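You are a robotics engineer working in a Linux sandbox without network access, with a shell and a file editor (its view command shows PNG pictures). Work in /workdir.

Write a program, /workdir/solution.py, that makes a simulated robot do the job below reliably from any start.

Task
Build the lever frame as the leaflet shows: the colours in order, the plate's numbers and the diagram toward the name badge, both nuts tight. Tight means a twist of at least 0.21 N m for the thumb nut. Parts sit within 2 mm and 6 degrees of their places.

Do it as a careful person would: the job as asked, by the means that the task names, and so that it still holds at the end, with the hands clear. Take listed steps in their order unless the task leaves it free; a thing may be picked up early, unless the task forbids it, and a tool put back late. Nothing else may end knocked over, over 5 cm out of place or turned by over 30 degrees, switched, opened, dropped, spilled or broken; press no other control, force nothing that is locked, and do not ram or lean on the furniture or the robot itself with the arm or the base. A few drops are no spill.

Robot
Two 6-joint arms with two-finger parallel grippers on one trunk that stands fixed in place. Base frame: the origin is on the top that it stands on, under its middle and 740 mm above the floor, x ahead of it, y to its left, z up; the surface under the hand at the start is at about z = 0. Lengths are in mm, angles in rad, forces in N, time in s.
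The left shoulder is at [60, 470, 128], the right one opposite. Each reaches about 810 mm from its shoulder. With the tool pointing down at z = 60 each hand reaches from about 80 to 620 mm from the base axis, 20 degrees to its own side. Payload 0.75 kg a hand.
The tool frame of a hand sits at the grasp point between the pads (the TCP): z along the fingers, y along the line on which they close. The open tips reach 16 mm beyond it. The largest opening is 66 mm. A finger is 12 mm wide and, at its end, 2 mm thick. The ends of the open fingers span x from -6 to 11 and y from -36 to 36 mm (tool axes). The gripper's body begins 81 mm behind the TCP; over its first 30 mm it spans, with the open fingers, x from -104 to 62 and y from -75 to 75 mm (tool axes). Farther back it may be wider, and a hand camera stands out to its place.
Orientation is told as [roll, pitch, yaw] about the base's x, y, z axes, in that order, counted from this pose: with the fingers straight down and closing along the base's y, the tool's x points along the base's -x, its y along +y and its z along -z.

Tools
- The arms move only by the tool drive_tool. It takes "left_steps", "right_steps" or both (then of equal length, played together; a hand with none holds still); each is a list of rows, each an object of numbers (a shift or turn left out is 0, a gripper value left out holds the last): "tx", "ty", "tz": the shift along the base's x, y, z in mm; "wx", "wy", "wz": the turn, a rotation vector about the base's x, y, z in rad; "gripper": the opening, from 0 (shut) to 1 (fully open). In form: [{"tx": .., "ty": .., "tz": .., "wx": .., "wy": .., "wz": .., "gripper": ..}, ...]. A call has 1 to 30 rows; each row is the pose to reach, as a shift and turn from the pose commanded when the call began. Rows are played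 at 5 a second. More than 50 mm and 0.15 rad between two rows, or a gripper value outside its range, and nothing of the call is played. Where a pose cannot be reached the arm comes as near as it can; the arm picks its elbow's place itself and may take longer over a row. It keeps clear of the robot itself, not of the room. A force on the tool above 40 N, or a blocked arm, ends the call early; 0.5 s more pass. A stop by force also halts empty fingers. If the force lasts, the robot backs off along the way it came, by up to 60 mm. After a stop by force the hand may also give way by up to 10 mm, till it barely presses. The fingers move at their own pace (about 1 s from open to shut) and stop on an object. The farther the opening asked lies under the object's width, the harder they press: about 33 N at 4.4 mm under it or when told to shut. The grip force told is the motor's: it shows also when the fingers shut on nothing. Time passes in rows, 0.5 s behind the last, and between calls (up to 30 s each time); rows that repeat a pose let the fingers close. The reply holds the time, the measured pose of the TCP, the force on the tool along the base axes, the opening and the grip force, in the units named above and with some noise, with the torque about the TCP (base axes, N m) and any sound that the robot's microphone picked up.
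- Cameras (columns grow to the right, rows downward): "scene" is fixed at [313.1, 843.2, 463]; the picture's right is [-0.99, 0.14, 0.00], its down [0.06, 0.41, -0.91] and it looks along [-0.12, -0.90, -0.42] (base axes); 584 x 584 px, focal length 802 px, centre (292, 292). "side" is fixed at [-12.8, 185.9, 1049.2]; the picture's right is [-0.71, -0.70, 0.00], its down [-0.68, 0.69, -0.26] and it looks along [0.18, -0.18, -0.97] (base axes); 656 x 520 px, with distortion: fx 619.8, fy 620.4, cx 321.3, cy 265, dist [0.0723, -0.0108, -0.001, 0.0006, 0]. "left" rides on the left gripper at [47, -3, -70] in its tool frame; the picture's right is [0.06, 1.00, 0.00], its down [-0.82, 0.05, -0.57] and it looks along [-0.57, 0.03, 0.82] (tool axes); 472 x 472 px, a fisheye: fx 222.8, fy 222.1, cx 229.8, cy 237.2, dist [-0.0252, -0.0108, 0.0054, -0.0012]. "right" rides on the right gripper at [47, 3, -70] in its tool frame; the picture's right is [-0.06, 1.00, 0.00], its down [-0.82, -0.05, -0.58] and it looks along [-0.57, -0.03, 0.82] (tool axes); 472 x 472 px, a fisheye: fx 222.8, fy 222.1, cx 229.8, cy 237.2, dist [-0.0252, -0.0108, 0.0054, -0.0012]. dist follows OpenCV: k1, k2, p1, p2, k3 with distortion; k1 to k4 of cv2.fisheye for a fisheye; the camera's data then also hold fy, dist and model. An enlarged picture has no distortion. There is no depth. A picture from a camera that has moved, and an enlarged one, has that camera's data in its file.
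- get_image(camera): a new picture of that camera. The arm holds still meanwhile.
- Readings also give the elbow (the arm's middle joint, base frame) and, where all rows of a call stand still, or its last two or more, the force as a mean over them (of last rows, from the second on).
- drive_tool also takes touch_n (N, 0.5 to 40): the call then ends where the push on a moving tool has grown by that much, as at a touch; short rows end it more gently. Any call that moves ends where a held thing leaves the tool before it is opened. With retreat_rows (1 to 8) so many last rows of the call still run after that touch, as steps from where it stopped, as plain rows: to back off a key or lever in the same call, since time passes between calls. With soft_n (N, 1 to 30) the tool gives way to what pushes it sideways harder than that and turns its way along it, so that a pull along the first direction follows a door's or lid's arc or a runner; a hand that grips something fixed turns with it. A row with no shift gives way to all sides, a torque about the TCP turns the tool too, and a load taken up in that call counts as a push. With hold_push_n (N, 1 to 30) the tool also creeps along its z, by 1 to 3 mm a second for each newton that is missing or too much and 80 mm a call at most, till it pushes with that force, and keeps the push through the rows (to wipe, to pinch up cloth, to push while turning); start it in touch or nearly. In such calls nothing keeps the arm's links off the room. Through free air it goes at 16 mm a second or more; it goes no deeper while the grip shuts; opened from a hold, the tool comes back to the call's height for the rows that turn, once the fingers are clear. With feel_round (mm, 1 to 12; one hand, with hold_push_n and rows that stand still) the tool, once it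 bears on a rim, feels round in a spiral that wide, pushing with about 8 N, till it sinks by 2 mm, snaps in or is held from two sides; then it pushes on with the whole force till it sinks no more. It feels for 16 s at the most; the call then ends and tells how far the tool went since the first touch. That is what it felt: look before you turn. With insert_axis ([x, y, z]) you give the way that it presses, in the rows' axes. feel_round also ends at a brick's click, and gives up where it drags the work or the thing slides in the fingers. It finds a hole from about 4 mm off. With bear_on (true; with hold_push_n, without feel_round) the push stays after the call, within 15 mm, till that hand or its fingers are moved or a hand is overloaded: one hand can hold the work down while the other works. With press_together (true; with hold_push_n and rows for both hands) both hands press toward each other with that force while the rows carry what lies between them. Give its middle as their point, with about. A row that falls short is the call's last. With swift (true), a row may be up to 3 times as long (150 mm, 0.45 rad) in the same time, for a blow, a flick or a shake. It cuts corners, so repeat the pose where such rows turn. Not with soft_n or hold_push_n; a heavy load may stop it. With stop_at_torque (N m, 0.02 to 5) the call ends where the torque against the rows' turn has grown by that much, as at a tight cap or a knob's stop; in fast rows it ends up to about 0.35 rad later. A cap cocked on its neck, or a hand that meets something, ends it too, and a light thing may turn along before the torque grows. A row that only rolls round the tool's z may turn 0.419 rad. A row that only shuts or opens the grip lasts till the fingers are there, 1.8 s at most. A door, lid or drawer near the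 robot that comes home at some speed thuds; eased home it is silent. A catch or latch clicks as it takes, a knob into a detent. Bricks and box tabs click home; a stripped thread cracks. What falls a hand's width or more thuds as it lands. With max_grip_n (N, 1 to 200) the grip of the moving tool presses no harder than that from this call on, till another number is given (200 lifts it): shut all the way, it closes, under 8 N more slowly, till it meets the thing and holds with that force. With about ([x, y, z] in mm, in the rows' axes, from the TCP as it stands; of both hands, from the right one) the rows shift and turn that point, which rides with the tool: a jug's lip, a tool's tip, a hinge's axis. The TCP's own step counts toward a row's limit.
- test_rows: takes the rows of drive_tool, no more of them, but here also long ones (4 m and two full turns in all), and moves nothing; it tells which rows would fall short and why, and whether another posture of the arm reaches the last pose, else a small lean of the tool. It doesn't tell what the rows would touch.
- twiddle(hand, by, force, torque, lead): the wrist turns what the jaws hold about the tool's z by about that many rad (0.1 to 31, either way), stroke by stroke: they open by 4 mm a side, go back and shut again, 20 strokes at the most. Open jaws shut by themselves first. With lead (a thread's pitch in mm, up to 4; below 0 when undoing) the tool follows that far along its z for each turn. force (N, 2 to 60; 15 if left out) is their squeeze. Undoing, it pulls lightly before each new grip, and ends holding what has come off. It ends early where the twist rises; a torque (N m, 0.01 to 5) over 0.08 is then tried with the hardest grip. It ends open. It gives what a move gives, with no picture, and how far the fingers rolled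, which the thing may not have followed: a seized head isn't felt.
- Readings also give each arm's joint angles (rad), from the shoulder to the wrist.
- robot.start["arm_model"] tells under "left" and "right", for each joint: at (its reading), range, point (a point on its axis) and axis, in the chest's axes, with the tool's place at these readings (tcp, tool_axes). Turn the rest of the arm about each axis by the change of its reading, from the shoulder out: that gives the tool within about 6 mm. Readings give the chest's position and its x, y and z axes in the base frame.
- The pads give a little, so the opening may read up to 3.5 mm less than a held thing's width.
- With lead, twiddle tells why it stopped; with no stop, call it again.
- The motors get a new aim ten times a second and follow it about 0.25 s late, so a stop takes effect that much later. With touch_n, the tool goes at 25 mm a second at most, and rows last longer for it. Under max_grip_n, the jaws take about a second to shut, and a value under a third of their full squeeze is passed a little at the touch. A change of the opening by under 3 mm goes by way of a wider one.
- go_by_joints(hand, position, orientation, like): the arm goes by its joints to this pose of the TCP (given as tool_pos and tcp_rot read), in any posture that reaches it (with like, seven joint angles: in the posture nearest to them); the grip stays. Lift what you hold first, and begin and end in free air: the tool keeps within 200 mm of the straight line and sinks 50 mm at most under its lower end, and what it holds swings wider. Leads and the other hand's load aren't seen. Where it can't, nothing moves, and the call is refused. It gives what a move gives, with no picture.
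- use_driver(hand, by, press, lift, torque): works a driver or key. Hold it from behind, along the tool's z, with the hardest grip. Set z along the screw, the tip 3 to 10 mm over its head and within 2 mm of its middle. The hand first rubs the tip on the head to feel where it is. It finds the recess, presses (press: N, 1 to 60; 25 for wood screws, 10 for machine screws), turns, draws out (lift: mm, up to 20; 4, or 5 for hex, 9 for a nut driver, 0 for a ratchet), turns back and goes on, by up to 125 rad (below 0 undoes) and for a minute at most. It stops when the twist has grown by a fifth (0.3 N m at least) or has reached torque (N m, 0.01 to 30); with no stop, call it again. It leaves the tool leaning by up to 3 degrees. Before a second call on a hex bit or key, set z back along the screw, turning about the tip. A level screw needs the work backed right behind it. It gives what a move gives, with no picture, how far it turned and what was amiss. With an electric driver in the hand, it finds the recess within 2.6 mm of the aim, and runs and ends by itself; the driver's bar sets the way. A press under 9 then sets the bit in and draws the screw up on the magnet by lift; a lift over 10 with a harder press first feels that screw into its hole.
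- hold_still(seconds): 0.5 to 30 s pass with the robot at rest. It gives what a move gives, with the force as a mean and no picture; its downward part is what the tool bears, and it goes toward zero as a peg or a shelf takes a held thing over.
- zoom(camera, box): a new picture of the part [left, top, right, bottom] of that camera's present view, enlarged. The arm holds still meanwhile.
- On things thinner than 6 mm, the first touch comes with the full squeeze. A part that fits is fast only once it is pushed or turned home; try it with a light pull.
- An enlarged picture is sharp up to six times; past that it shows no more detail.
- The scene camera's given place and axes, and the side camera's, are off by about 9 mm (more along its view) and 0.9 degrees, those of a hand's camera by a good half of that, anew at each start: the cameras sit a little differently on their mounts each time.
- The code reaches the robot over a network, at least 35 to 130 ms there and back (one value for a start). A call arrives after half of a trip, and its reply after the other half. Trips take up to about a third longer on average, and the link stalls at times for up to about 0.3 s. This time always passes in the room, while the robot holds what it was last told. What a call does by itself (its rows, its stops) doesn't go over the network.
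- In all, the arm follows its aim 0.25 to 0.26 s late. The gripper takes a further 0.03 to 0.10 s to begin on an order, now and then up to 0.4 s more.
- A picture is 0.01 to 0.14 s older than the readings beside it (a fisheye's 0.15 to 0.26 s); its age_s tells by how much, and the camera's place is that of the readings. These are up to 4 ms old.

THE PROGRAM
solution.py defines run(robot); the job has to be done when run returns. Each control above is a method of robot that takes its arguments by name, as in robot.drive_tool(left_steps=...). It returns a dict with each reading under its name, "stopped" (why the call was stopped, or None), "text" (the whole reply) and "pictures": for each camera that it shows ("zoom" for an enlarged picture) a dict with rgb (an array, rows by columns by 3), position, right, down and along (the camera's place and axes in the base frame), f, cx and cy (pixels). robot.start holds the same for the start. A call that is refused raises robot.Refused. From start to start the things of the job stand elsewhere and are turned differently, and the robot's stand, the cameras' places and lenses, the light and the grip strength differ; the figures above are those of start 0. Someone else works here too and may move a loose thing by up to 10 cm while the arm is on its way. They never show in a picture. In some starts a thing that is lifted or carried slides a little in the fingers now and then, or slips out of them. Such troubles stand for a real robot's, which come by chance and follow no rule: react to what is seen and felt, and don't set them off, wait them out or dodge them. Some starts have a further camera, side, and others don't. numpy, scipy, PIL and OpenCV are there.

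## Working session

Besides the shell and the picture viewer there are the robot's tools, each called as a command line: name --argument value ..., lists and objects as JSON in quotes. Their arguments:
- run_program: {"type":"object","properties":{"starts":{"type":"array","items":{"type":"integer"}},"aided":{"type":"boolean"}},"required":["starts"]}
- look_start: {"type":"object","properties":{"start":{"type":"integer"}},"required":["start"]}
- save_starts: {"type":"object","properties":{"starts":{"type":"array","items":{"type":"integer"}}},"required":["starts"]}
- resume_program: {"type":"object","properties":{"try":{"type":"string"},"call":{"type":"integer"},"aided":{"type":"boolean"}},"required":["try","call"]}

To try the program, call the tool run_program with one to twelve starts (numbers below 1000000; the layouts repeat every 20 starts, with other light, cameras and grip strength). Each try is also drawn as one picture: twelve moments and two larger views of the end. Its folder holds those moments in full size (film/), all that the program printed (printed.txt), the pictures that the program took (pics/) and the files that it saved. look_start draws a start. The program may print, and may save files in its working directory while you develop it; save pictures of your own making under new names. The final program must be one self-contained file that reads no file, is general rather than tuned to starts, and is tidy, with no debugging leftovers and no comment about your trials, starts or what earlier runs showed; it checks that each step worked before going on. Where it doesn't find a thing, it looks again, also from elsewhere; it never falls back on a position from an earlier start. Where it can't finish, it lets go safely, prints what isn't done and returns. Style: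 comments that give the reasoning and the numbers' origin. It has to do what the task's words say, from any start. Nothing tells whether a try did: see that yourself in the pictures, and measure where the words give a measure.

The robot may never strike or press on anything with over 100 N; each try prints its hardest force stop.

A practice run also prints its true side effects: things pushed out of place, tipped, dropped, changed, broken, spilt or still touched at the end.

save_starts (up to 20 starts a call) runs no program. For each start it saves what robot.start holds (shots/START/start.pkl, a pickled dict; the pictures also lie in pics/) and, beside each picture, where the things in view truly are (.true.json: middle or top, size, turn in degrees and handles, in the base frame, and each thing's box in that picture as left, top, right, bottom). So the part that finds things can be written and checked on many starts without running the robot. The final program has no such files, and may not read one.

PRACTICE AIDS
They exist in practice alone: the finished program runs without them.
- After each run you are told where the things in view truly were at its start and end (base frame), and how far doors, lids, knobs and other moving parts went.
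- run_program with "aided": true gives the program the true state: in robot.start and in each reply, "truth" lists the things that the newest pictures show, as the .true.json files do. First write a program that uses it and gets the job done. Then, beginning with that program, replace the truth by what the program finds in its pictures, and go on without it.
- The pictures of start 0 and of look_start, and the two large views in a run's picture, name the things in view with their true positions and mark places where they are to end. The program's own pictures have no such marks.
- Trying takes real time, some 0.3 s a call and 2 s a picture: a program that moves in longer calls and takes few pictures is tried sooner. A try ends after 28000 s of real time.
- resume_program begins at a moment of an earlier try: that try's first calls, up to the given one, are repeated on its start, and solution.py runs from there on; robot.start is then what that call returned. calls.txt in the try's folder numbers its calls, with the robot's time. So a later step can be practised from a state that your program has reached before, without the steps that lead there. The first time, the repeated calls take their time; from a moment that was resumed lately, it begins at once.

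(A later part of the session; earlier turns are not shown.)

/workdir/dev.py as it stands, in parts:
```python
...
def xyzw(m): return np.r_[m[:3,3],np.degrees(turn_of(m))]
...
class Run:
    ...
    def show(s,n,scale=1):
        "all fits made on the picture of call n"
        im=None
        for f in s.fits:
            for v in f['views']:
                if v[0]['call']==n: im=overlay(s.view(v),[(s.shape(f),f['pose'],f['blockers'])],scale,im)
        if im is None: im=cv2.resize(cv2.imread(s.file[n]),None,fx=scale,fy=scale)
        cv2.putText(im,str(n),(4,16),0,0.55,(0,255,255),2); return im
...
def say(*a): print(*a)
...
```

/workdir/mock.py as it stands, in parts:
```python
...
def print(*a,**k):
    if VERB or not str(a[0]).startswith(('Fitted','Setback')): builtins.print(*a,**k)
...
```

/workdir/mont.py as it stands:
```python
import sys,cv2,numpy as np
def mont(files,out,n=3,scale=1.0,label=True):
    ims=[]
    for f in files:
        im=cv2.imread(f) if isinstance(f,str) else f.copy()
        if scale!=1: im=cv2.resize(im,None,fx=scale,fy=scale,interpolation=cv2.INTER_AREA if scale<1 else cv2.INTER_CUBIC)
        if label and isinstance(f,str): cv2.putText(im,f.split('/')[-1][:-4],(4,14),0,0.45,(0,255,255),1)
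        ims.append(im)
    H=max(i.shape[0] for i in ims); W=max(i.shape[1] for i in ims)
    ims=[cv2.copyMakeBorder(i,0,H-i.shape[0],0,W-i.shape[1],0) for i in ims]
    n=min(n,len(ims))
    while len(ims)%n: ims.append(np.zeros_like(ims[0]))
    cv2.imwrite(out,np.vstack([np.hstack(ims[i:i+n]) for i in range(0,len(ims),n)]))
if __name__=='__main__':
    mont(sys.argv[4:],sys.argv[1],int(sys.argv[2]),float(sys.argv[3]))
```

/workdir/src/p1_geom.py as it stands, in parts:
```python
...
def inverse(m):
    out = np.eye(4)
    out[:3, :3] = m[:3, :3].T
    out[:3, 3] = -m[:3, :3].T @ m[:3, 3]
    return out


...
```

run_program --starts '[62,63,64,65,66,67,68,69,70,71,72,73]'

```text
start 62: the program ran to its end; ended at 1138 s after 666 calls; force stops 0; side effects: none; picture: runs/039_start62/film.png
truly, at the start (base frame, mm): lever frame base middle [269.0, 44.0, 36.0], turned -75.0 degrees; yellow signal lever middle [323.0, 330.0, 67.0], turned -90.0 degrees; red signal lever middle [237.0, 386.0, 67.0], turned -90.0 degrees; blue signal lever middle [323.0, 274.0, 67.0], turned -90.0 degrees; black signal lever middle [237.0, 330.0, 67.0], turned -90.0 degrees; brown signal lever middle [323.0, 386.0, 67.0], turned -90.0 degrees; white signal lever middle [237.0, 274.0, 67.0], turned -90.0 degrees; slotted plate middle [285.0, -285.0, 21.0], turned -90.0 degrees; spacer pillar middle [205.0, -170.0, 23.0], turned -90.0 degrees; spacer pillar middle [205.0, -220.0, 23.0], turned -90.0 degrees; track diagram middle [375.0, -285.0, 60.0], turned -90.0 degrees; thumb nut middle [208.0, -325.0, 13.0], turned 90.0 degrees; thumb nut middle [208.0, -390.0, 13.0], turned 90.0 degrees; lever frame leaflet middle [500.0, 51.0, 133.0], turned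 -90.0 degrees; lever board middle [280.0, 330.0, 7.0], turned -90.0 degrees; fittings board middle [290.0, -285.0, 10.0], turned -90.0 degrees
truly, at the end (base frame, mm): lever frame base middle [268.0, 43.0, 36.0], turned -76.0 degrees; yellow signal lever middle [232.0, 111.0, 79.0], turned -76.0 degrees; red signal lever middle [240.0, 82.0, 79.0], turned -76.0 degrees; blue signal lever middle [247.0, 53.0, 79.0], turned -76.0 degrees; black signal lever middle [254.0, 24.0, 79.0], turned -76.0 degrees; brown signal lever middle [261.0, -5.0, 79.0], turned -76.0 degrees; white signal lever middle [269.0, -35.0, 79.0], turned -76.0 degrees; slotted plate middle [250.0, 39.0, 55.0], turned -76.0 degrees; spacer pillar middle [221.0, 157.0, 35.0], turned 154.0 degrees; spacer pillar middle [279.0, -80.0, 35.0], turned 28.0 degrees; track diagram middle [311.0, 53.0, 72.0], turned -76.0 degrees; thumb nut middle [221.0, 157.0, 64.0], turned -33.0 degrees; thumb nut middle [280.0, -80.0, 64.0], turned 151.0 degrees; fittings board middle [290.0, -285.0, 10.0], turned -90.0 degrees; lever board middle [280.0, 330.0, 7.0], turned -90.0 degrees; lever frame leaflet middle [500.0, 51.0, 133.0], turned -90.0 degrees
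Fitted: the yellow lever
Fitted: the red lever
Fitted: the blue lever
Fitted: the black lever
Fitted: the brown lever
Fitted: the white lever
Fitted: the left pillar
Fitted: the right pillar
Fitted: the plate
Fitted: the left nut
Fitted: the right nut
Fitted: the diagram
The lever frame is built.
calls 666 time 1137.8 real 1590

start 63: the program ran to its end; ended at 1139 s after 650 calls; force stops 0; side effects: none; picture: runs/039_start63/film.png
truly, at the start (base frame, mm): lever frame base middle [271.0, 60.0, 36.0], turned -98.0 degrees; yellow signal lever middle [324.0, 330.0, 67.0], turned -91.0 degrees; red signal lever middle [240.0, 388.0, 67.0], turned -91.0 degrees; blue signal lever middle [323.0, 274.0, 67.0], turned -91.0 degrees; black signal lever middle [238.0, 332.0, 67.0], turned -91.0 degrees; brown signal lever middle [326.0, 386.0, 67.0], turned -91.0 degrees; white signal lever middle [237.0, 276.0, 67.0], turned -91.0 degrees; slotted plate middle [281.0, -290.0, 21.0], turned -90.0 degrees; spacer pillar middle [202.0, -174.0, 23.0], turned -90.0 degrees; spacer pillar middle [201.0, -224.0, 23.0], turned -90.0 degrees; track diagram middle [371.0, -290.0, 60.0], turned -90.0 degrees; thumb nut middle [204.0, -329.0, 13.0], turned 90.0 degrees; thumb nut middle [204.0, -394.0, 13.0], turned 90.0 degrees; lever frame leaflet middle [497.0, 45.0, 133.0], turned -90.0 degrees; fittings board middle [286.0, -290.0, 10.0], turned -90.0 degrees; lever board middle [281.0, 331.0, 7.0], turned -91.0 degrees
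truly, at the end (base frame, mm): lever frame base middle [271.0, 60.0, 36.0], turned -98.0 degrees; yellow signal lever middle [264.0, 137.0, 79.0], turned -98.0 degrees; red signal lever middle [260.0, 107.0, 79.0], turned -98.0 degrees; blue signal lever middle [256.0, 77.0, 79.0], turned -98.0 degrees; black signal lever middle [252.0, 47.0, 79.0], turned -98.0 degrees; brown signal lever middle [247.0, 18.0, 79.0], turned -98.0 degrees; white signal lever middle [243.0, -12.0, 79.0], turned -98.0 degrees; slotted plate middle [254.0, 63.0, 55.0], turned -98.0 degrees; spacer pillar middle [271.0, 183.0, 35.0], turned 48.0 degrees; spacer pillar middle [237.0, -59.0, 35.0], turned -22.0 degrees; track diagram middle [315.0, 54.0, 72.0], turned -98.0 degrees; thumb nut middle [271.0, 183.0, 64.0], turned -5.0 degrees; thumb nut middle [237.0, -58.0, 64.0], turned 149.0 degrees; lever board middle [281.0, 331.0, 7.0], turned -91.0 degrees; fittings board middle [286.0, -290.0, 10.0], turned -90.0 degrees; lever frame leaflet middle [497.0, 45.0, 133.0], turned -90.0 degrees
Fitted: the yellow lever
Fitted: the red lever
Fitted: the blue lever
Fitted: the black lever
Fitted: the brown lever
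Fitted: the white lever
Fitted: the left pillar
Fitted: the right pillar
Fitted: the plate
Fitted: the left nut
Fitted: the right nut
Fitted: the diagram
The lever frame is built.
calls 650 time 1139.0 real 1615

start 64: the program ran to its end; ended at 1249 s after 731 calls; force stops 0; side effects: none; picture: runs/039_start64/film.png
truly, at the start (base frame, mm): lever frame base middle [271.0, 31.0, 36.0], turned -86.0 degrees; yellow signal lever middle [304.0, 323.0, 67.0], turned -75.0 degrees; red signal lever middle [206.0, 355.0, 67.0], turned -75.0 degrees; blue signal lever middle [318.0, 269.0, 67.0], turned -75.0 degrees; black signal lever middle [220.0, 301.0, 67.0], turned -75.0 degrees; brown signal lever middle [289.0, 377.0, 67.0], turned -75.0 degrees; white signal lever middle [235.0, 247.0, 67.0], turned -75.0 degrees; slotted plate middle [285.0, -285.0, 21.0], turned -90.0 degrees; spacer pillar middle [205.0, -170.0, 23.0], turned -90.0 degrees; spacer pillar middle [205.0, -220.0, 23.0], turned -90.0 degrees; track diagram middle [375.0, -285.0, 60.0], turned -90.0 degrees; thumb nut middle [208.0, -325.0, 13.0], turned 90.0 degrees; thumb nut middle [208.0, -390.0, 13.0], turned 90.0 degrees; lever frame leaflet middle [500.0, 51.0, 133.0], turned -90.0 degrees; fittings board middle [290.0, -285.0, 10.0], turned -90.0 degrees; lever board middle [262.0, 312.0, 7.0], turned -75.0 degrees
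truly, at the end (base frame, mm): lever frame base middle [270.0, 31.0, 36.0], turned -86.0 degrees; yellow signal lever middle [247.0, 104.0, 79.0], turned -86.0 degrees; red signal lever middle [249.0, 74.0, 79.0], turned -86.0 degrees; blue signal lever middle [251.0, 45.0, 79.0], turned -86.0 degrees; black signal lever middle [253.0, 15.0, 79.0], turned -86.0 degrees; brown signal lever middle [256.0, -15.0, 79.0], turned -86.0 degrees; white signal lever middle [258.0, -45.0, 79.0], turned -86.0 degrees; slotted plate middle [253.0, 30.0, 55.0], turned -86.0 degrees; spacer pillar middle [243.0, 151.0, 35.0], turned 147.0 degrees; spacer pillar middle [261.0, -92.0, 35.0], turned -9.0 degrees; track diagram middle [314.0, 34.0, 72.0], turned -86.0 degrees; thumb nut middle [244.0, 151.0, 64.0], turned -97.0 degrees; thumb nut middle [261.0, -92.0, 64.0], turned 127.0 degrees; fittings board middle [290.0, -285.0, 10.0], turned -90.0 degrees; lever board middle [262.0, 312.0, 7.0], turned -75.0 degrees; lever frame leaflet middle [500.0, 51.0, 133.0], turned -90.0 degrees
Fitted: the yellow lever
Fitted: the red lever
Fitted: the blue lever
Fitted: the black lever
Fitted: the brown lever
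Fitted: the white lever
Fitted: the left pillar
Fitted: the right pillar
Fitted: the plate
Setback: the nut is not where it was
Fitted: the left nut
Fitted: the right nut
Fitted: the diagram
The lever frame is built.
calls 731 time 1249.0 real 1702

start 65: the program ran to its end; ended at 1290 s after 802 calls; force stops 0; side effects: none; picture: runs/039_start65/film.png
truly, at the start (base frame, mm): lever frame base middle [293.0, 49.0, 36.0], turned -97.0 degrees; yellow signal lever middle [307.0, 328.0, 67.0], turned -84.0 degrees; red signal lever middle [216.0, 376.0, 67.0], turned -84.0 degrees; blue signal lever middle [312.0, 273.0, 67.0], turned -84.0 degrees; black signal lever middle [221.0, 320.0, 67.0], turned -84.0 degrees; brown signal lever middle [301.0, 384.0, 67.0], turned -84.0 degrees; white signal lever middle [227.0, 264.0, 67.0], turned -84.0 degrees; slotted plate middle [287.0, -285.0, 21.0], turned -89.0 degrees; spacer pillar middle [205.0, -171.0, 23.0], turned -89.0 degrees; spacer pillar middle [206.0, -221.0, 23.0], turned -89.0 degrees; track diagram middle [377.0, -283.0, 60.0], turned -89.0 degrees; thumb nut middle [211.0, -326.0, 13.0], turned 91.0 degrees; thumb nut middle [212.0, -392.0, 13.0], turned 91.0 degrees; lever frame leaflet middle [496.0, 54.0, 133.0], turned -89.0 degrees; lever board middle [264.0, 324.0, 7.0], turned -84.0 degrees; fittings board middle [292.0, -285.0, 10.0], turned -89.0 degrees
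truly, at the end (base frame, mm): lever frame base middle [292.0, 48.0, 36.0], turned -97.0 degrees; yellow signal lever middle [284.0, 124.0, 79.0], turned -97.0 degrees; red signal lever middle [280.0, 94.0, 79.0], turned -97.0 degrees; blue signal lever middle [276.0, 65.0, 79.0], turned -97.0 degrees; black signal lever middle [273.0, 35.0, 79.0], turned -97.0 degrees; brown signal lever middle [269.0, 6.0, 79.0], turned -97.0 degrees; white signal lever middle [265.0, -25.0, 79.0], turned -97.0 degrees; slotted plate middle [274.0, 51.0, 55.0], turned -97.0 degrees; spacer pillar middle [290.0, 171.0, 35.0], turned -119.0 degrees; spacer pillar middle [260.0, -71.0, 35.0], turned -22.0 degrees; track diagram middle [336.0, 42.0, 72.0], turned -97.0 degrees; thumb nut middle [290.0, 171.0, 64.0], turned -43.0 degrees; thumb nut middle [259.0, -71.0, 64.0], turned 176.0 degrees; lever board middle [264.0, 325.0, 7.0], turned -84.0 degrees; fittings board middle [291.0, -285.0, 10.0], turned -89.0 degrees; lever frame leaflet middle [496.0, 54.0, 133.0], turned -89.0 degrees
Fitted: the yellow lever
Setback: the left hand's load has turned or slipped
Fitted: the red lever
Fitted: the blue lever
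Fitted: the black lever
Fitted: the brown lever
Fitted: the white lever
Fitted: the left pillar
Fitted: the right pillar
Setback: the plate catches on a stud
Fitted: the plate
Fitted: the left nut
Fitted: the right nut
Fitted: the diagram
The lever frame is built.
calls 802 time 1289.7 real 1817

start 66: the program ran to its end; ended at 1356 s after 771 calls; force stops 0; side effects: none; picture: runs/039_start66/film.png
truly, at the start (base frame, mm): lever frame base middle [261.0, 29.0, 36.0], turned -91.0 degrees; yellow signal lever middle [310.0, 324.0, 67.0], turned -88.0 degrees; red signal lever middle [222.0, 377.0, 67.0], turned -88.0 degrees; blue signal lever middle [312.0, 268.0, 67.0], turned -88.0 degrees; black signal lever middle [224.0, 321.0, 67.0], turned -88.0 degrees; brown signal lever middle [308.0, 380.0, 67.0], turned -88.0 degrees; white signal lever middle [226.0, 265.0, 67.0], turned -88.0 degrees; slotted plate middle [285.0, -285.0, 21.0], turned -90.0 degrees; spacer pillar middle [205.0, -170.0, 23.0], turned -90.0 degrees; spacer pillar middle [205.0, -220.0, 23.0], turned -90.0 degrees; track diagram middle [375.0, -285.0, 60.0], turned -90.0 degrees; thumb nut middle [208.0, -325.0, 13.0], turned 90.0 degrees; thumb nut middle [208.0, -390.0, 13.0], turned 90.0 degrees; lever frame leaflet middle [500.0, 51.0, 133.0], turned -90.0 degrees; fittings board middle [290.0, -285.0, 10.0], turned -90.0 degrees; lever board middle [267.0, 322.0, 7.0], turned -88.0 degrees
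truly, at the end (base frame, mm): lever frame base middle [261.0, 29.0, 36.0], turned -91.0 degrees; yellow signal lever middle [244.0, 104.0, 79.0], turned -91.0 degrees; red signal lever middle [244.0, 75.0, 79.0], turned -91.0 degrees; blue signal lever middle [244.0, 44.0, 79.0], turned -91.0 degrees; black signal lever middle [243.0, 15.0, 79.0], turned -91.0 degrees; brown signal lever middle [242.0, -15.0, 79.0], turned -91.0 degrees; white signal lever middle [242.0, -46.0, 79.0], turned -91.0 degrees; slotted plate middle [243.0, 30.0, 55.0], turned -91.0 degrees; spacer pillar middle [246.0, 151.0, 35.0], turned 117.0 degrees; spacer pillar middle [241.0, -92.0, 35.0], turned 1.0 degrees; track diagram middle [305.0, 28.0, 72.0], turned -91.0 degrees; thumb nut middle [246.0, 152.0, 64.0], turned -73.0 degrees; thumb nut middle [241.0, -92.0, 64.0], turned 135.0 degrees; fittings board middle [290.0, -285.0, 10.0], turned -90.0 degrees; lever board middle [267.0, 322.0, 7.0], turned -88.0 degrees; lever frame leaflet middle [500.0, 51.0, 133.0], turned -90.0 degrees
Fitted: the yellow lever
Fitted: the red lever
Fitted: the blue lever
Fitted: the black lever
Fitted: the brown lever
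Fitted: the white lever
Fitted: the left pillar
Fitted: the right pillar
Setback: the plate catches on a stud
Fitted: the plate
Fitted: the left nut
Fitted: the right nut
Fitted: the diagram
The lever frame is built.
calls 771 time 1356.4 real 1848

start 67: the program ran to its end; ended at 1166 s after 721 calls; force stops 0; side effects: none; picture: runs/039_start67/film.png
truly, at the start (base frame, mm): lever frame base middle [285.0, 51.0, 36.0], turned -76.0 degrees; yellow signal lever middle [323.0, 330.0, 67.0], turned -90.0 degrees; red signal lever middle [237.0, 386.0, 67.0], turned -90.0 degrees; blue signal lever middle [323.0, 274.0, 67.0], turned -90.0 degrees; black signal lever middle [237.0, 330.0, 67.0], turned -90.0 degrees; brown signal lever middle [323.0, 386.0, 67.0], turned -90.0 degrees; white signal lever middle [237.0, 274.0, 67.0], turned -90.0 degrees; slotted plate middle [288.0, -291.0, 21.0], turned -89.0 degrees; spacer pillar middle [206.0, -177.0, 23.0], turned -89.0 degrees; spacer pillar middle [207.0, -227.0, 23.0], turned -89.0 degrees; track diagram middle [378.0, -290.0, 60.0], turned -89.0 degrees; thumb nut middle [212.0, -332.0, 13.0], turned 91.0 degrees; thumb nut middle [212.0, -397.0, 13.0], turned 91.0 degrees; fittings board middle [293.0, -291.0, 10.0], turned -89.0 degrees; lever frame leaflet middle [498.0, 47.0, 133.0], turned -89.0 degrees; lever board middle [280.0, 330.0, 7.0], turned -90.0 degrees
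truly, at the end (base frame, mm): lever frame base middle [283.0, 50.0, 36.0], turned -77.0 degrees; yellow signal lever middle [248.0, 118.0, 79.0], turned -77.0 degrees; red signal lever middle [255.0, 89.0, 79.0], turned -77.0 degrees; blue signal lever middle [262.0, 60.0, 79.0], turned -77.0 degrees; black signal lever middle [269.0, 31.0, 79.0], turned -77.0 degrees; brown signal lever middle [276.0, 2.0, 79.0], turned -76.0 degrees; white signal lever middle [283.0, -28.0, 79.0], turned -77.0 degrees; slotted plate middle [266.0, 46.0, 55.0], turned -77.0 degrees; spacer pillar middle [237.0, 164.0, 35.0], turned 171.0 degrees; spacer pillar middle [294.0, -73.0, 35.0], turned -5.0 degrees; track diagram middle [326.0, 60.0, 72.0], turned -77.0 degrees; thumb nut middle [237.0, 164.0, 64.0], turned -13.0 degrees; thumb nut middle [294.0, -73.0, 64.0], turned -170.0 degrees; fittings board middle [293.0, -291.0, 10.0], turned -89.0 degrees; lever board middle [280.0, 330.0, 7.0], turned -90.0 degrees; lever frame leaflet middle [498.0, 47.0, 133.0], turned -89.0 degrees
Fitted: the yellow lever
Fitted: the red lever
Fitted: the blue lever
Fitted: the black lever
Fitted: the brown lever
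Fitted: the white lever
Setback: the pillar is not where it was
Fitted: the left pillar
Fitted: the right pillar
Fitted: the plate
Fitted: the left nut
Fitted: the right nut
Fitted: the diagram
The lever frame is built.
calls 721 time 1165.5 real 1669

start 68: the program ran to its end; ended at 1201 s after 729 calls; force stops 0; side effects: none; picture: runs/039_start68/film.png
truly, at the start (base frame, mm): lever frame base middle [288.0, 46.0, 36.0], turned -99.0 degrees; yellow signal lever middle [308.0, 335.0, 67.0], turned -88.0 degrees; red signal lever middle [220.0, 388.0, 67.0], turned -88.0 degrees; blue signal lever middle [309.0, 279.0, 67.0], turned -88.0 degrees; black signal lever middle [222.0, 332.0, 67.0], turned -88.0 degrees; brown signal lever middle [306.0, 391.0, 67.0], turned -88.0 degrees; white signal lever middle [223.0, 276.0, 67.0], turned -88.0 degrees; slotted plate middle [282.0, -278.0, 21.0], turned -91.0 degrees; spacer pillar middle [205.0, -161.0, 23.0], turned -91.0 degrees; spacer pillar middle [204.0, -211.0, 23.0], turned -91.0 degrees; track diagram middle [372.0, -281.0, 60.0], turned -91.0 degrees; thumb nut middle [204.0, -317.0, 13.0], turned 89.0 degrees; thumb nut middle [203.0, -382.0, 13.0], turned 89.0 degrees; lever frame leaflet middle [506.0, 52.0, 133.0], turned -91.0 degrees; fittings board middle [287.0, -279.0, 10.0], turned -91.0 degrees; lever board middle [265.0, 333.0, 7.0], turned -88.0 degrees
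truly, at the end (base frame, mm): lever frame base middle [288.0, 46.0, 36.0], turned -99.0 degrees; yellow signal lever middle [283.0, 123.0, 79.0], turned -100.0 degrees; red signal lever middle [278.0, 93.0, 79.0], turned -99.0 degrees; blue signal lever middle [273.0, 63.0, 79.0], turned -100.0 degrees; black signal lever middle [268.0, 33.0, 79.0], turned -99.0 degrees; brown signal lever middle [263.0, 4.0, 79.0], turned -100.0 degrees; white signal lever middle [259.0, -26.0, 79.0], turned -99.0 degrees; slotted plate middle [271.0, 49.0, 55.0], turned -100.0 degrees; spacer pillar middle [290.0, 169.0, 35.0], turned -26.0 degrees; spacer pillar middle [251.0, -72.0, 35.0], turned -23.0 degrees; track diagram middle [332.0, 38.0, 72.0], turned -99.0 degrees; thumb nut middle [291.0, 169.0, 64.0], turned 173.0 degrees; thumb nut middle [251.0, -72.0, 64.0], turned 68.0 degrees; fittings board middle [287.0, -278.0, 10.0], turned -92.0 degrees; lever board middle [265.0, 334.0, 7.0], turned -89.0 degrees; lever frame leaflet middle [506.0, 52.0, 133.0], turned -91.0 degrees
Fitted: the yellow lever
Fitted: the red lever
Fitted: the blue lever
Fitted: the black lever
Fitted: the brown lever
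Fitted: the white lever
Fitted: the left pillar
Fitted: the right pillar
Fitted: the plate
Fitted: the left nut
Fitted: the right nut
Fitted: the diagram
The lever frame is built.
calls 729 time 1201.5 real 1679

start 69: the program ran to its end; ended at 2174 s after 1485 calls; force stops 0; side effects: none; picture: runs/039_start69/film.png
truly, at the start (base frame, mm): lever frame base middle [287.0, 40.0, 36.0], turned -96.0 degrees; yellow signal lever middle [305.0, 335.0, 67.0], turned -89.0 degrees; red signal lever middle [217.0, 389.0, 67.0], turned -89.0 degrees; blue signal lever middle [306.0, 279.0, 67.0], turned -89.0 degrees; black signal lever middle [219.0, 333.0, 67.0], turned -89.0 degrees; brown signal lever middle [303.0, 391.0, 67.0], turned -89.0 degrees; white signal lever middle [220.0, 277.0, 67.0], turned -89.0 degrees; slotted plate middle [293.0, -285.0, 21.0], turned -87.0 degrees; spacer pillar middle [208.0, -174.0, 23.0], turned -87.0 degrees; spacer pillar middle [210.0, -224.0, 23.0], turned -87.0 degrees; track diagram middle [383.0, -281.0, 60.0], turned -87.0 degrees; thumb nut middle [218.0, -328.0, 13.0], turned 93.0 degrees; thumb nut middle [220.0, -393.0, 13.0], turned 93.0 degrees; lever frame leaflet middle [493.0, 60.0, 133.0], turned -87.0 degrees; fittings board middle [298.0, -285.0, 10.0], turned -87.0 degrees; lever board middle [262.0, 334.0, 7.0], turned -89.0 degrees
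truly, at the end (base frame, mm): lever frame base middle [288.0, 42.0, 36.0], turned -96.0 degrees; yellow signal lever middle [277.0, 118.0, 79.0], turned -95.0 degrees; red signal lever middle [274.0, 88.0, 79.0], turned -95.0 degrees; blue signal lever middle [272.0, 58.0, 79.0], turned -95.0 degrees; black signal lever middle [269.0, 28.0, 79.0], turned -95.0 degrees; brown signal lever middle [265.0, -2.0, 79.0], turned -96.0 degrees; white signal lever middle [263.0, -31.0, 79.0], turned -96.0 degrees; slotted plate middle [269.0, 44.0, 55.0], turned -95.0 degrees; spacer pillar middle [282.0, 165.0, 35.0], turned -164.0 degrees; spacer pillar middle [259.0, -78.0, 35.0], turned -162.0 degrees; track diagram middle [383.0, -281.0, 60.0], turned -87.0 degrees; thumb nut middle [282.0, 165.0, 64.0], turned 177.0 degrees; thumb nut middle [167.0, 14.0, 7.0], turned -157.0 degrees; fittings board middle [298.0, -285.0, 10.0], turned -87.0 degrees; lever board middle [262.0, 334.0, 7.0], turned -89.0 degrees; lever frame leaflet middle [493.0, 60.0, 133.0], turned -87.0 degrees
Fitted: the yellow lever
Fitted: the red lever
Fitted: the blue lever
Fitted: the black lever
Fitted: the brown lever
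Fitted: the white lever
Fitted: the left pillar
Setback: the pillar does not slip on
Setback: the pillar does not slip on
Setback: the pillar does not slip on
Fitted: the right pillar
Setback: the plate does not slip on
Fitted: the plate
Fitted: the left nut
Setback: the nut does not slip on
Setback: the nut does not slip on
Setback: the nut does not slip on
Setback: the nut does not slip on
Setback: the nut does not slip on
Setback: the nut does not slip on
Setback: the nut does not slip on
Setback: the nut does not slip on
Not done: the right nut, the diagram
calls 1485 time 2174.0 real 3442

start 70: the program ran to its end; ended at 1281 s after 784 calls; force stops 0; side effects: none; picture: runs/039_start70/film.png
truly, at the start (base frame, mm): lever frame base middle [276.0, 55.0, 36.0], turned -92.0 degrees; yellow signal lever middle [308.0, 321.0, 67.0], turned -97.0 degrees; red signal lever middle [230.0, 387.0, 67.0], turned -97.0 degrees; blue signal lever middle [301.0, 265.0, 67.0], turned -97.0 degrees; black signal lever middle [223.0, 332.0, 67.0], turned -97.0 degrees; brown signal lever middle [315.0, 376.0, 67.0], turned -97.0 degrees; white signal lever middle [216.0, 276.0, 67.0], turned -97.0 degrees; slotted plate middle [286.0, -278.0, 21.0], turned -91.0 degrees; spacer pillar middle [208.0, -162.0, 23.0], turned -91.0 degrees; spacer pillar middle [207.0, -212.0, 23.0], turned -91.0 degrees; track diagram middle [376.0, -279.0, 60.0], turned -91.0 degrees; thumb nut middle [209.0, -317.0, 13.0], turned 89.0 degrees; thumb nut middle [208.0, -382.0, 13.0], turned 89.0 degrees; lever frame leaflet middle [506.0, 54.0, 133.0], turned -91.0 degrees; lever board middle [265.0, 326.0, 7.0], turned -97.0 degrees; fittings board middle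 [291.0, -278.0, 10.0], turned -91.0 degrees
truly, at the end (base frame, mm): lever frame base middle [276.0, 55.0, 36.0], turned -92.0 degrees; yellow signal lever middle [261.0, 131.0, 79.0], turned -92.0 degrees; red signal lever middle [259.0, 101.0, 79.0], turned -92.0 degrees; blue signal lever middle [258.0, 71.0, 79.0], turned -92.0 degrees; black signal lever middle [257.0, 41.0, 79.0], turned -92.0 degrees; brown signal lever middle [256.0, 11.0, 79.0], turned -92.0 degrees; white signal lever middle [255.0, -19.0, 79.0], turned -92.0 degrees; slotted plate middle [257.0, 57.0, 55.0], turned -92.0 degrees; spacer pillar middle [262.0, 178.0, 35.0], turned 145.0 degrees; spacer pillar middle [252.0, -65.0, 35.0], turned -27.0 degrees; track diagram middle [320.0, 54.0, 72.0], turned -92.0 degrees; thumb nut middle [263.0, 178.0, 64.0], turned -45.0 degrees; thumb nut middle [253.0, -66.0, 64.0], turned 133.0 degrees; lever board middle [265.0, 326.0, 7.0], turned -97.0 degrees; fittings board middle [291.0, -278.0, 10.0], turned -91.0 degrees; lever frame leaflet middle [506.0, 54.0, 133.0], turned -91.0 degrees
Fitted: the yellow lever
Fitted: the red lever
Fitted: the blue lever
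Fitted: the black lever
Fitted: the brown lever
Fitted: the white lever
Fitted: the left pillar
Fitted: the right pillar
Fitted: the plate
Fitted: the left nut
Fitted: the right nut
Fitted: the diagram
The lever frame is built.
calls 784 time 1280.7 real 1854

start 71: the program ran to its end; ended at 1198 s after 702 calls; force stops 0; side effects: none; picture: runs/039_start71/film.png
truly, at the start (base frame, mm): lever frame base middle [300.0, 46.0, 36.0], turned -89.0 degrees; yellow signal lever middle [323.0, 330.0, 67.0], turned -90.0 degrees; red signal lever middle [237.0, 386.0, 67.0], turned -90.0 degrees; blue signal lever middle [323.0, 274.0, 67.0], turned -90.0 degrees; black signal lever middle [237.0, 330.0, 67.0], turned -90.0 degrees; brown signal lever middle [323.0, 386.0, 67.0], turned -90.0 degrees; white signal lever middle [237.0, 274.0, 67.0], turned -90.0 degrees; slotted plate middle [289.0, -284.0, 21.0], turned -91.0 degrees; spacer pillar middle [210.0, -168.0, 23.0], turned -91.0 degrees; spacer pillar middle [209.0, -218.0, 23.0], turned -91.0 degrees; track diagram middle [379.0, -285.0, 60.0], turned -91.0 degrees; thumb nut middle [211.0, -323.0, 13.0], turned 89.0 degrees; thumb nut middle [211.0, -388.0, 13.0], turned 89.0 degrees; lever frame leaflet middle [507.0, 49.0, 133.0], turned -91.0 degrees; fittings board middle [294.0, -284.0, 10.0], turned -91.0 degrees; lever board middle [280.0, 330.0, 7.0], turned -90.0 degrees
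truly, at the end (base frame, mm): lever frame base middle [299.0, 45.0, 36.0], turned -89.0 degrees; yellow signal lever middle [280.0, 120.0, 79.0], turned -89.0 degrees; red signal lever middle [280.0, 90.0, 79.0], turned -89.0 degrees; blue signal lever middle [281.0, 60.0, 79.0], turned -89.0 degrees; black signal lever middle [282.0, 30.0, 79.0], turned -89.0 degrees; brown signal lever middle [282.0, 0.0, 79.0], turned -89.0 degrees; white signal lever middle [283.0, -30.0, 79.0], turned -89.0 degrees; slotted plate middle [281.0, 46.0, 55.0], turned -89.0 degrees; spacer pillar middle [279.0, 167.0, 35.0], turned 114.0 degrees; spacer pillar middle [284.0, -76.0, 35.0], turned -23.0 degrees; track diagram middle [343.0, 46.0, 72.0], turned -89.0 degrees; thumb nut middle [279.0, 167.0, 64.0], turned -132.0 degrees; thumb nut middle [284.0, -77.0, 64.0], turned 143.0 degrees; fittings board middle [294.0, -284.0, 10.0], turned -91.0 degrees; lever board middle [280.0, 331.0, 7.0], turned -90.0 degrees; lever frame leaflet middle [507.0, 49.0, 133.0], turned -90.0 degrees
Fitted: the yellow lever
Fitted: the red lever
Fitted: the blue lever
Fitted: the black lever
Fitted: the brown lever
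Fitted: the white lever
Fitted: the left pillar
Fitted: the right pillar
Setback: the plate catches on a stud
Fitted: the plate
Fitted: the left nut
Fitted: the right nut
Fitted: the diagram
The lever frame is built.
calls 702 time 1197.8 real 1644

start 72: the program ran to its end; ended at 1167 s after 692 calls; force stops 0; side effects: none; picture: runs/039_start72/film.png
truly, at the start (base frame, mm): lever frame base middle [292.0, 59.0, 36.0], turned -76.0 degrees; yellow signal lever middle [323.0, 330.0, 67.0], turned -90.0 degrees; red signal lever middle [237.0, 386.0, 67.0], turned -90.0 degrees; blue signal lever middle [323.0, 274.0, 67.0], turned -90.0 degrees; black signal lever middle [237.0, 330.0, 67.0], turned -90.0 degrees; brown signal lever middle [323.0, 386.0, 67.0], turned -90.0 degrees; white signal lever middle [237.0, 274.0, 67.0], turned -90.0 degrees; slotted plate middle [282.0, -286.0, 21.0], turned -93.0 degrees; spacer pillar middle [209.0, -167.0, 23.0], turned -93.0 degrees; spacer pillar middle [206.0, -217.0, 23.0], turned -93.0 degrees; track diagram middle [372.0, -292.0, 60.0], turned -93.0 degrees; thumb nut middle [203.0, -322.0, 13.0], turned 87.0 degrees; thumb nut middle [199.0, -387.0, 13.0], turned 87.0 degrees; lever frame leaflet middle [516.0, 36.0, 133.0], turned -93.0 degrees; fittings board middle [287.0, -287.0, 10.0], turned -93.0 degrees; lever board middle [280.0, 330.0, 7.0], turned -90.0 degrees
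truly, at the end (base frame, mm): lever frame base middle [291.0, 58.0, 36.0], turned -76.0 degrees; yellow signal lever middle [256.0, 126.0, 79.0], turned -76.0 degrees; red signal lever middle [263.0, 97.0, 79.0], turned -76.0 degrees; blue signal lever middle [270.0, 68.0, 79.0], turned -76.0 degrees; black signal lever middle [277.0, 39.0, 79.0], turned -76.0 degrees; brown signal lever middle [284.0, 10.0, 79.0], turned -76.0 degrees; white signal lever middle [291.0, -19.0, 79.0], turned -76.0 degrees; slotted plate middle [274.0, 54.0, 55.0], turned -76.0 degrees; spacer pillar middle [245.0, 172.0, 35.0], turned -104.0 degrees; spacer pillar middle [302.0, -65.0, 35.0], turned -11.0 degrees; track diagram middle [334.0, 68.0, 72.0], turned -76.0 degrees; thumb nut middle [245.0, 172.0, 64.0], turned -88.0 degrees; thumb nut middle [303.0, -65.0, 64.0], turned 89.0 degrees; fittings board middle [287.0, -287.0, 10.0], turned -93.0 degrees; lever board middle [279.0, 331.0, 7.0], turned -90.0 degrees; lever frame leaflet middle [517.0, 36.0, 133.0], turned -93.0 degrees
Fitted: the yellow lever
Fitted: the red lever
Fitted: the blue lever
Fitted: the black lever
Fitted: the brown lever
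Fitted: the white lever
Fitted: the left pillar
Fitted: the right pillar
Fitted: the plate
Setback: the right hand's load has turned or slipped
Fitted: the left nut
Fitted: the right nut
Fitted: the diagram
The lever frame is built.
calls 692 time 1167.2 real 1605

start 73: the program ran to its end; ended at 1255 s after 757 calls; force stops 0; side effects: none; picture: runs/039_start73/film.png
truly, at the start (base frame, mm): lever frame base middle [287.0, 35.0, 36.0], turned -91.0 degrees; yellow signal lever middle [313.0, 336.0, 67.0], turned -86.0 degrees; red signal lever middle [224.0, 386.0, 67.0], turned -86.0 degrees; blue signal lever middle [317.0, 280.0, 67.0], turned -86.0 degrees; black signal lever middle [228.0, 330.0, 67.0], turned -86.0 degrees; brown signal lever middle [310.0, 392.0, 67.0], turned -86.0 degrees; white signal lever middle [232.0, 275.0, 67.0], turned -86.0 degrees; slotted plate middle [283.0, -287.0, 21.0], turned -90.0 degrees; spacer pillar middle [204.0, -171.0, 23.0], turned -90.0 degrees; spacer pillar middle [203.0, -221.0, 23.0], turned -90.0 degrees; track diagram middle [373.0, -287.0, 60.0], turned -90.0 degrees; thumb nut middle [205.0, -326.0, 13.0], turned 90.0 degrees; thumb nut middle [205.0, -391.0, 13.0], turned 90.0 degrees; lever frame leaflet middle [500.0, 47.0, 133.0], turned -90.0 degrees; fittings board middle [287.0, -287.0, 10.0], turned -90.0 degrees; lever board middle [271.0, 333.0, 7.0], turned -86.0 degrees
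truly, at the end (base frame, mm): lever frame base middle [288.0, 35.0, 36.0], turned -92.0 degrees; yellow signal lever middle [272.0, 110.0, 79.0], turned -92.0 degrees; red signal lever middle [271.0, 80.0, 79.0], turned -91.0 degrees; blue signal lever middle [270.0, 50.0, 79.0], turned -92.0 degrees; black signal lever middle [270.0, 20.0, 79.0], turned -92.0 degrees; brown signal lever middle [269.0, -10.0, 79.0], turned -92.0 degrees; white signal lever middle [268.0, -40.0, 79.0], turned -92.0 degrees; slotted plate middle [270.0, 35.0, 55.0], turned -92.0 degrees; spacer pillar middle [273.0, 157.0, 35.0], turned 156.0 degrees; spacer pillar middle [267.0, -86.0, 35.0], turned -24.0 degrees; track diagram middle [332.0, 33.0, 72.0], turned -92.0 degrees; thumb nut middle [273.0, 157.0, 64.0], turned -178.0 degrees; thumb nut middle [266.0, -87.0, 64.0], turned 138.0 degrees; lever board middle [271.0, 333.0, 7.0], turned -86.0 degrees; fittings board middle [287.0, -287.0, 10.0], turned -90.0 degrees; lever frame leaflet middle [501.0, 47.0, 133.0], turned -90.0 degrees
Fitted: the yellow lever
Fitted: the red lever
Fitted: the blue lever
Fitted: the black lever
Fitted: the brown lever
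Fitted: the white lever
Fitted: the left pillar
Fitted: the right pillar
Fitted: the plate
Fitted: the left nut
Fitted: the right nut
Fitted: the diagram
The lever frame is built.
calls 757 time 1254.8 real 1751
```

```bash
cd /workdir; grep -n "survey" runs/039_start69/say.txt | cut -c1-200; awk '/STEP set_pillar/{k++} k>=2' runs/039_start69/say.txt | grep -v "way 1" | cut -c1-120 | head -70
```

```text
5:[26 45s] survey 3.5 [0.97, 0.95, 0.96, 0.95, 0.97, 0.96, 0.96, 0.96, 0.96, 0.96] [282.5 37.7 0. 0. 0. -95.7]
[238 316s] STEP set_pillar pillar
[241 323s] check pillar 0.74 [-2.7 0.4 -1.7 0.3 0.1 -0. ]
[245 328s] gap 16.7 [-0.6 -0.3 -0.4 -0. -0. 0.3]
[250 335s] sight pillar 0.81 [-0.3 0.2 -1.3 -0.3 -0.6 -0. ] 16.6
[251 335s]  base 0.83 158 [-2.8 -1.3 -0.2 0.2 -0. 0.1]
[253 338s] over [ 0.2 0.3 74.9 0. -0.1 -119.5]
[255 341s]  wide 0.51 0.79
[255 341s] sight pillar 0.79 [ 1.3 -2.2 0.7 -6.3 -3.9 0. ] 16.0
[255 341s] PAST 72.0 0 [ 2.2 1.7 70.6 -7.1 3.5 -119.7] -0.4
[257 346s] sight pillar 0.82 [ 0.4 -0.9 0.8 -3. -1.1 0. ] 15.9
[257 346s] PAST 72.0 2.5 [ 3.5 2.8 71.9 -2.4 2.1 -119.8] 0.3
[260 349s] sight pillar 0.75 [-0. 0.2 -0.1 0.2 -0.1 -0. ] 15.9
[261 349s]  base 0.85 173 [-0.9 0.3 0.3 0.1 0.1 0. ]
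[266 356s] over [ 0.1 -0.4 75.1 0.2 -0.1 -119.8]
[268 358s] sight pillar 0.76 [ 0.4 -0.9 0.2 -2.4 -1. 0. ] 15.9
[268 358s] PAST 72.0 0 [ 4.7 1.7 71.6 -1.8 1.3 -119.8] -0.2
[270 364s] sight pillar 0.78 [-0. 0. -0.3 -0.5 -0.4 -0. ] 15.9
[270 364s] PAST 72.0 2.5 [ 5.4 2.1 71.5 -0.1 -0.1 -119.6] -0.5
[273 366s] sight pillar 0.7 [-0. 0.1 -0. 0.1 -0. -0. ] 15.9
[274 366s]  base 0.81 194 [-0.2 -0.3 -0.2 -0. 0. 0. ]
[276 370s] over [ -0.1 0.3 75. -0. -0. -119.7]
[278 372s] sight pillar 0.76 [ 0.2 -0.4 0.1 -1. -0.4 0. ] 15.9
[278 372s] PAST 72.0 0 [ 5.3 2.1 71.6 -0.7 0.5 -119.8] -0.3
[280 378s] sight pillar 0.78 [ 0.1 -0.1 0.2 0.1 -0. 0. ] 15.9
[280 378s] PAST 72.0 2.5 [ 4.5 1.8 72.  0.4 -0.6 -119.4] 0.1
[283 381s] sight pillar 0.75 [-0. 0. 0. 0. 0. 0.] 15.9
[284 381s]  base 0.84 196 [-0.4 0. 0.2 0. -0. 0. ]
[291 389s] over [ -0.3 -0.1 75.3 -0.1 0.2 -120.1]
[293 391s] sight pillar 0.77 [ 0.3 -0.6 0.1 -1.6 -0.9 0. ] 15.9
[293 391s] PAST 72.0 0 [ 4.5 1.4 71.6 -1.4 1. -120.1] -0.2
[295 397s] sight pillar 0.77 [ 0. -0.1 0.1 0.2 0. 0. ] 15.9
[295 397s] PAST 72.0 2.5 [ 4.8 1.6 72.1 0.6 -0.7 -119.9] 0.2
[298 400s] sight pillar 0.76 [-0. 0.1 -0.1 -0. -0. -0. ] 15.9
[299 400s]  base 0.85 202 [ 0.1 -0. -0.1 -0. 0. 0. ]
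[303 405s] over [ -0.3 -0.3 75.2 -0. -0.1 -119.6]
[305 407s] sight pillar 0.77 [ 0. -0.1 -0.1 -0.5 -0.3 -0. ] 15.9
[305 407s] PAST 72.0 0 [ 4.8 3.5 71.6 -0.2 0.1 -119.5] -0.4
[307 413s] sight pillar 0.77 [ 0.1 -0.1 0.2 0.3 0.1 0. ] 15.9
[307 413s] PAST 72.0 2.5 [ 4.1 2.2 72.  0.6 -0.6 -119.9] 0.1
[309 415s] checkpoint trouble308
[309 415s] TROUBLE the pillar does not slip on ('thought', array([249., -78., 79., -0., -0., -35.]), 'true', [], 'base',
[316 429s]  base 0.83 311 [ 3.2 1.8 0.2 -0.1 0. -0.1]
[317 429s] STANDS yellow lever 0.88 95
[318 429s] STANDS red lever 0.85 92
[319 429s] STANDS blue lever 0.88 93
[320 429s] STANDS black lever 0.81 88
[321 429s] STANDS brown lever 0.83 99
[322 429s] STANDS white lever 0.85 96
[322 429s] STEP set_pillar pillar
[325 436s] sight pillar 0.77 [-0. 0. -0.9 0.4 0.2 0. ] 15.9
[332 449s] check pillar 0.77 [-2.9 1.1 -0. 0.1 -0.2 -0. ]
[337 456s] gap 16.7 [-0.1 0.4 1.5 -0.2 -0.2 0.1]
[342 463s]  wide 0.23 0.72
[342 463s] sight pillar 0.72 [ 3. -6.3 -0.1 -0.7 0. 0. ] 15.7
[343 463s]  base 0.83 141 [-1.7 -1.5 -1.2 -0. -0. 0.1]
[347 468s] over [ -0.2 -0.1 76.  0.1 -0.2 -119.8]
[349 470s]  wide 0.51 0.7
[349 470s] sight pillar 0.7 [ 1. -1.6 1.2 -4.5 -3.1 0. ] 15.6
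[349 470s] PAST 72.0 0 [ 2.5 2.3 72.2 -5.4 2.5 -119.9] 0.9
[351 476s] sight pillar 0.75 [ 0.2 -0.3 -0.3 -2.5 -0.8 -0. ] 15.6
[351 476s] PAST 72.0 2.5 [ 4.4 2.6 72.2 -1.7 1.5 -119.7] 0.5
[354 478s] sight pillar 0.74 [-0.1 0.2 -0.5 0.5 -0.1 -0. ] 15.6
[355 478s]  base 0.89 180 [-1.1 -0.1 0.9 0. 0. -0. ]
[358 483s] over [ 0.2 -0. 75.4 -0.1 -0. -119.6]
[360 485s] sight pillar 0.74 [ 0.8 -1.4 1.7 -3. -1.7 0. ] 15.6
[360 485s] PAST 72.0 0 [ 4.2 3. 71.9 -3.1 2. -119.9] 0.3
[362 491s] sight pillar 0.77 [ 0.2 -0.3 0. -1. -0.6 0. ] 15.6
[362 491s] PAST 72.0 2.5 [ 5.7 2.1 72.1 -0.6 0.2 -120. ] 0.2
[365 493s] sight pillar 0.72 [-0. 0.1 -0.1 -0.1 -0.1 -0. ] 15.6
[366 493s]  base 0.85 208 [-0.3 -0.3 0.3 0. -0. 0.1]
```

```bash
cd /workdir; sed -i 's/range(50,62)/range(62,74)/; s/038_/039_/' /dev/null; cat > ta.py <<'E'
from dev import *
import re
for s in range(62,74):
    r=Run(f'039_start{s}'); out=[]
    L=open(r.dir+'/say.txt').read().splitlines(); last=''
    for l in L:
        if 'sight ' in l: last=l
        if 'PAST 57.5' in l and 'sight plate' in last:
            n=int(l.split()[0][1:]); v=[float(x) for x in re.findall(r'-?\d+\.?\d*',l.split('[')[2])]
            m=[m for m in r.moves if m['n']<=n][-1]
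            f=[f for f in r.fits if f['shape']=='BASE' and f['n']<=n][-1]
            t=inverse(f['pose'])@m['tool']
            out.append(f"({t[0,3]:.0f},{t[2,3]:.1f} t{np.degrees(t[0,2]):.0f}|pl {v[2]:.1f} {v[4]:.1f} off {m['off'][2]:.1f})")
    print(s,' '.join(out))
E
python3 ta.py
```

```text
62 (59,68.7 t-9|pl 57.9 -0.0 off 7.9) (59,63.9 t-9|pl 52.9 -0.1 off 3.2)
63 (58,63.8 t-9|pl 52.7 0.0 off 2.7)
64 (58,67.5 t-8|pl 55.4 0.0 off 5.7) (58,67.7 t-9|pl 56.1 0.1 off 5.9) (58,64.8 t-8|pl 53.5 0.5 off 3.0)
65 (56,67.6 t-8|pl 59.0 0.5 off 8.6) (56,67.7 t-9|pl 59.1 0.5 off 8.7) (56,67.9 t-9|pl 59.4 0.5 off 9.0) (56,68.2 t-9|pl 60.3 1.1 off 9.3) (94,60.9 t-0|pl 52.0 0.2 off 1.7)
66 (55,67.4 t-8|pl 58.8 0.5 off 8.2) (55,67.5 t-8|pl 58.8 0.5 off 8.2) (55,67.8 t-8|pl 58.7 0.1 off 8.5) (55,67.7 t-9|pl 59.3 0.5 off 8.3) (93,61.4 t-0|pl 51.9 0.2 off 1.4)
67 (57,67.8 t-8|pl 57.0 0.2 off 6.7) (57,68.0 t-9|pl 56.8 0.3 off 6.7) (57,64.1 t-9|pl 53.1 0.1 off 2.9)
68 (57,67.7 t-8|pl 57.3 0.0 off 7.3) (57,67.8 t-9|pl 57.5 0.1 off 7.3) (58,66.7 t-9|pl 56.7 0.5 off 6.2) (58,63.5 t-9|pl 53.2 -0.0 off 3.0)
69 (-98,60.8 t7|pl 52.4 -0.1 off 1.9)
70 (59,66.9 t-8|pl 54.7 -0.0 off 4.3)
71 (56,67.8 t-8|pl 58.0 0.2 off 8.2) (56,68.2 t-9|pl 58.6 0.4 off 8.6) (56,68.5 t-9|pl 59.2 0.6 off 8.9) (56,68.5 t-9|pl 59.2 0.6 off 9.0) (95,62.0 t-0|pl 51.9 0.2 off 1.9)
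72 (58,67.6 t-8|pl 57.0 0.2 off 6.9) (58,67.8 t-9|pl 57.6 0.3 off 7.1) (58,67.8 t-9|pl 57.8 0.3 off 7.1) (59,63.6 t-9|pl 52.5 -0.2 off 3.0)
73 (56,67.7 t-10|pl 59.3 0.3 off 8.5) (56,67.8 t-10|pl 58.9 0.0 off 8.9) (56,68.3 t-11|pl 59.3 -0.0 off 9.1) (57,61.6 t-11|pl 52.8 0.1 off 2.4)sed: couldn't edit /dev/null: not a regular file
```

```bash
cd /workdir; cat > ta.py <<'E'
from dev import *
r=Run('039_start69')
mont([r.show(n,1) for n in (250,251,255,260,261,273)],'v/a.png',3,1)
for l in r.looks:
    if l['n'] in(250,): print(l['offsets'],xyzw(l['mount']))
for s in (62,63,64,65):
    q=Run(f'039_start{s}'); l=[l for l in q.looks if l['side']=='right'][-1]; print(s,np.degrees(l['offsets']),l['mount'][:3,3])
l=[l for l in r.looks if l['side']=='right'][-1]; print(69,np.degrees(l['offsets']),l['mount'][:3,3])
E
python3 ta.py; grep -h survey runs/039_start*/say.txt | cut -c1-150
```

```text
[ 0.   -0.    0.   -0.03  0.04  0.01] [ 52.54   2.6  -82.08 -26.72 -28.65  90.44]
62 [-2.26 -0.34  0.17  5.24  0.93  2.75] [ 45.32   4.32 -65.96]
63 [ 0.31  0.34 -0.39 -0.49 -2.38  1.55] [ 45.52   6.97 -65.96]
64 [ 1.38  0.55 -0.34 -3.26  0.54 -3.12] [ 54.17   0.09 -69.81]
65 [-0.3  -0.09 -0.39  0.64  0.05  0.56] [ 43.4    0.55 -73.26]
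69 [ 0.16 -0.28  0.08 -1.79  2.29  0.81] [ 52.54   2.6  -82.08]
[26 45s] survey 3.3 [0.98, 0.97, 0.95, 0.94, 0.96, 0.93, 0.94, 0.95, 0.96, 0.91] [270.4 43.8 0. 0. 0. -75.7]
[26 46s] survey 2.0 [0.98, 0.98, 0.97, 0.97, 0.97, 0.96, 0.94, 0.94, 0.96, 0.94] [279.1 60.2 0. 0. 0. -97.7]
[26 44s] survey 1.6 [0.99, 0.99, 0.94, 0.93, 0.97, 0.94, 0.96, 0.95, 0.96, 0.94] [267.4 29.1 0. 0. 0. -85.5]
[26 44s] survey 2.0 [0.99, 0.97, 0.92, 0.92, 0.92, 0.91, 0.96, 0.93, 0.96, 0.97] [295.9 49.1 0. 0. 0. -97. ]
[26 47s] survey 1.7 [0.98, 0.98, 0.92, 0.92, 0.94, 0.9, 0.96, 0.96, 0.97, 0.94] [268.4 25.9 0. 0. 0. -91.8]
[26 45s] survey 2.0 [0.95, 0.97, 0.94, 0.95, 0.95, 0.94, 0.93, 0.94, 0.95, 0.95] [285. 52.3 0. 0. 0. -75.5]
[26 45s] survey 2.5 [0.98, 0.96, 0.96, 0.95, 0.96, 0.95, 0.96, 0.95, 0.94, 0.94] [288.2 47.5 0. 0. 0. -99. ]
[26 45s] survey 3.5 [0.97, 0.95, 0.96, 0.95, 0.97, 0.96, 0.96, 0.96, 0.96, 0.96] [282.5 37.7 0. 0. 0. -95.7]
[26 47s] survey 1.9 [0.98, 0.94, 0.93, 0.92, 0.94, 0.9, 0.97, 0.96, 0.95, 0.95] [270.4 54.8 0. 0. 0. -92.2]
[26 46s] survey 1.5 [0.99, 0.96, 0.95, 0.96, 0.94, 0.96, 0.95, 0.93, 0.94, 0.97] [301.1 45.2 0. 0. 0. -89. ]
[26 46s] survey 1.4 [0.98, 0.96, 0.96, 0.95, 0.94, 0.97, 0.9, 0.9, 0.93, 0.95] [300.1 57.7 0. 0. 0. -76. ]
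[26 46s] survey 1.8 [0.98, 0.97, 0.95, 0.91, 0.96, 0.94, 0.95, 0.94, 0.94, 0.94] [289.5 35.1 0. 0. 0. -91.2]
```

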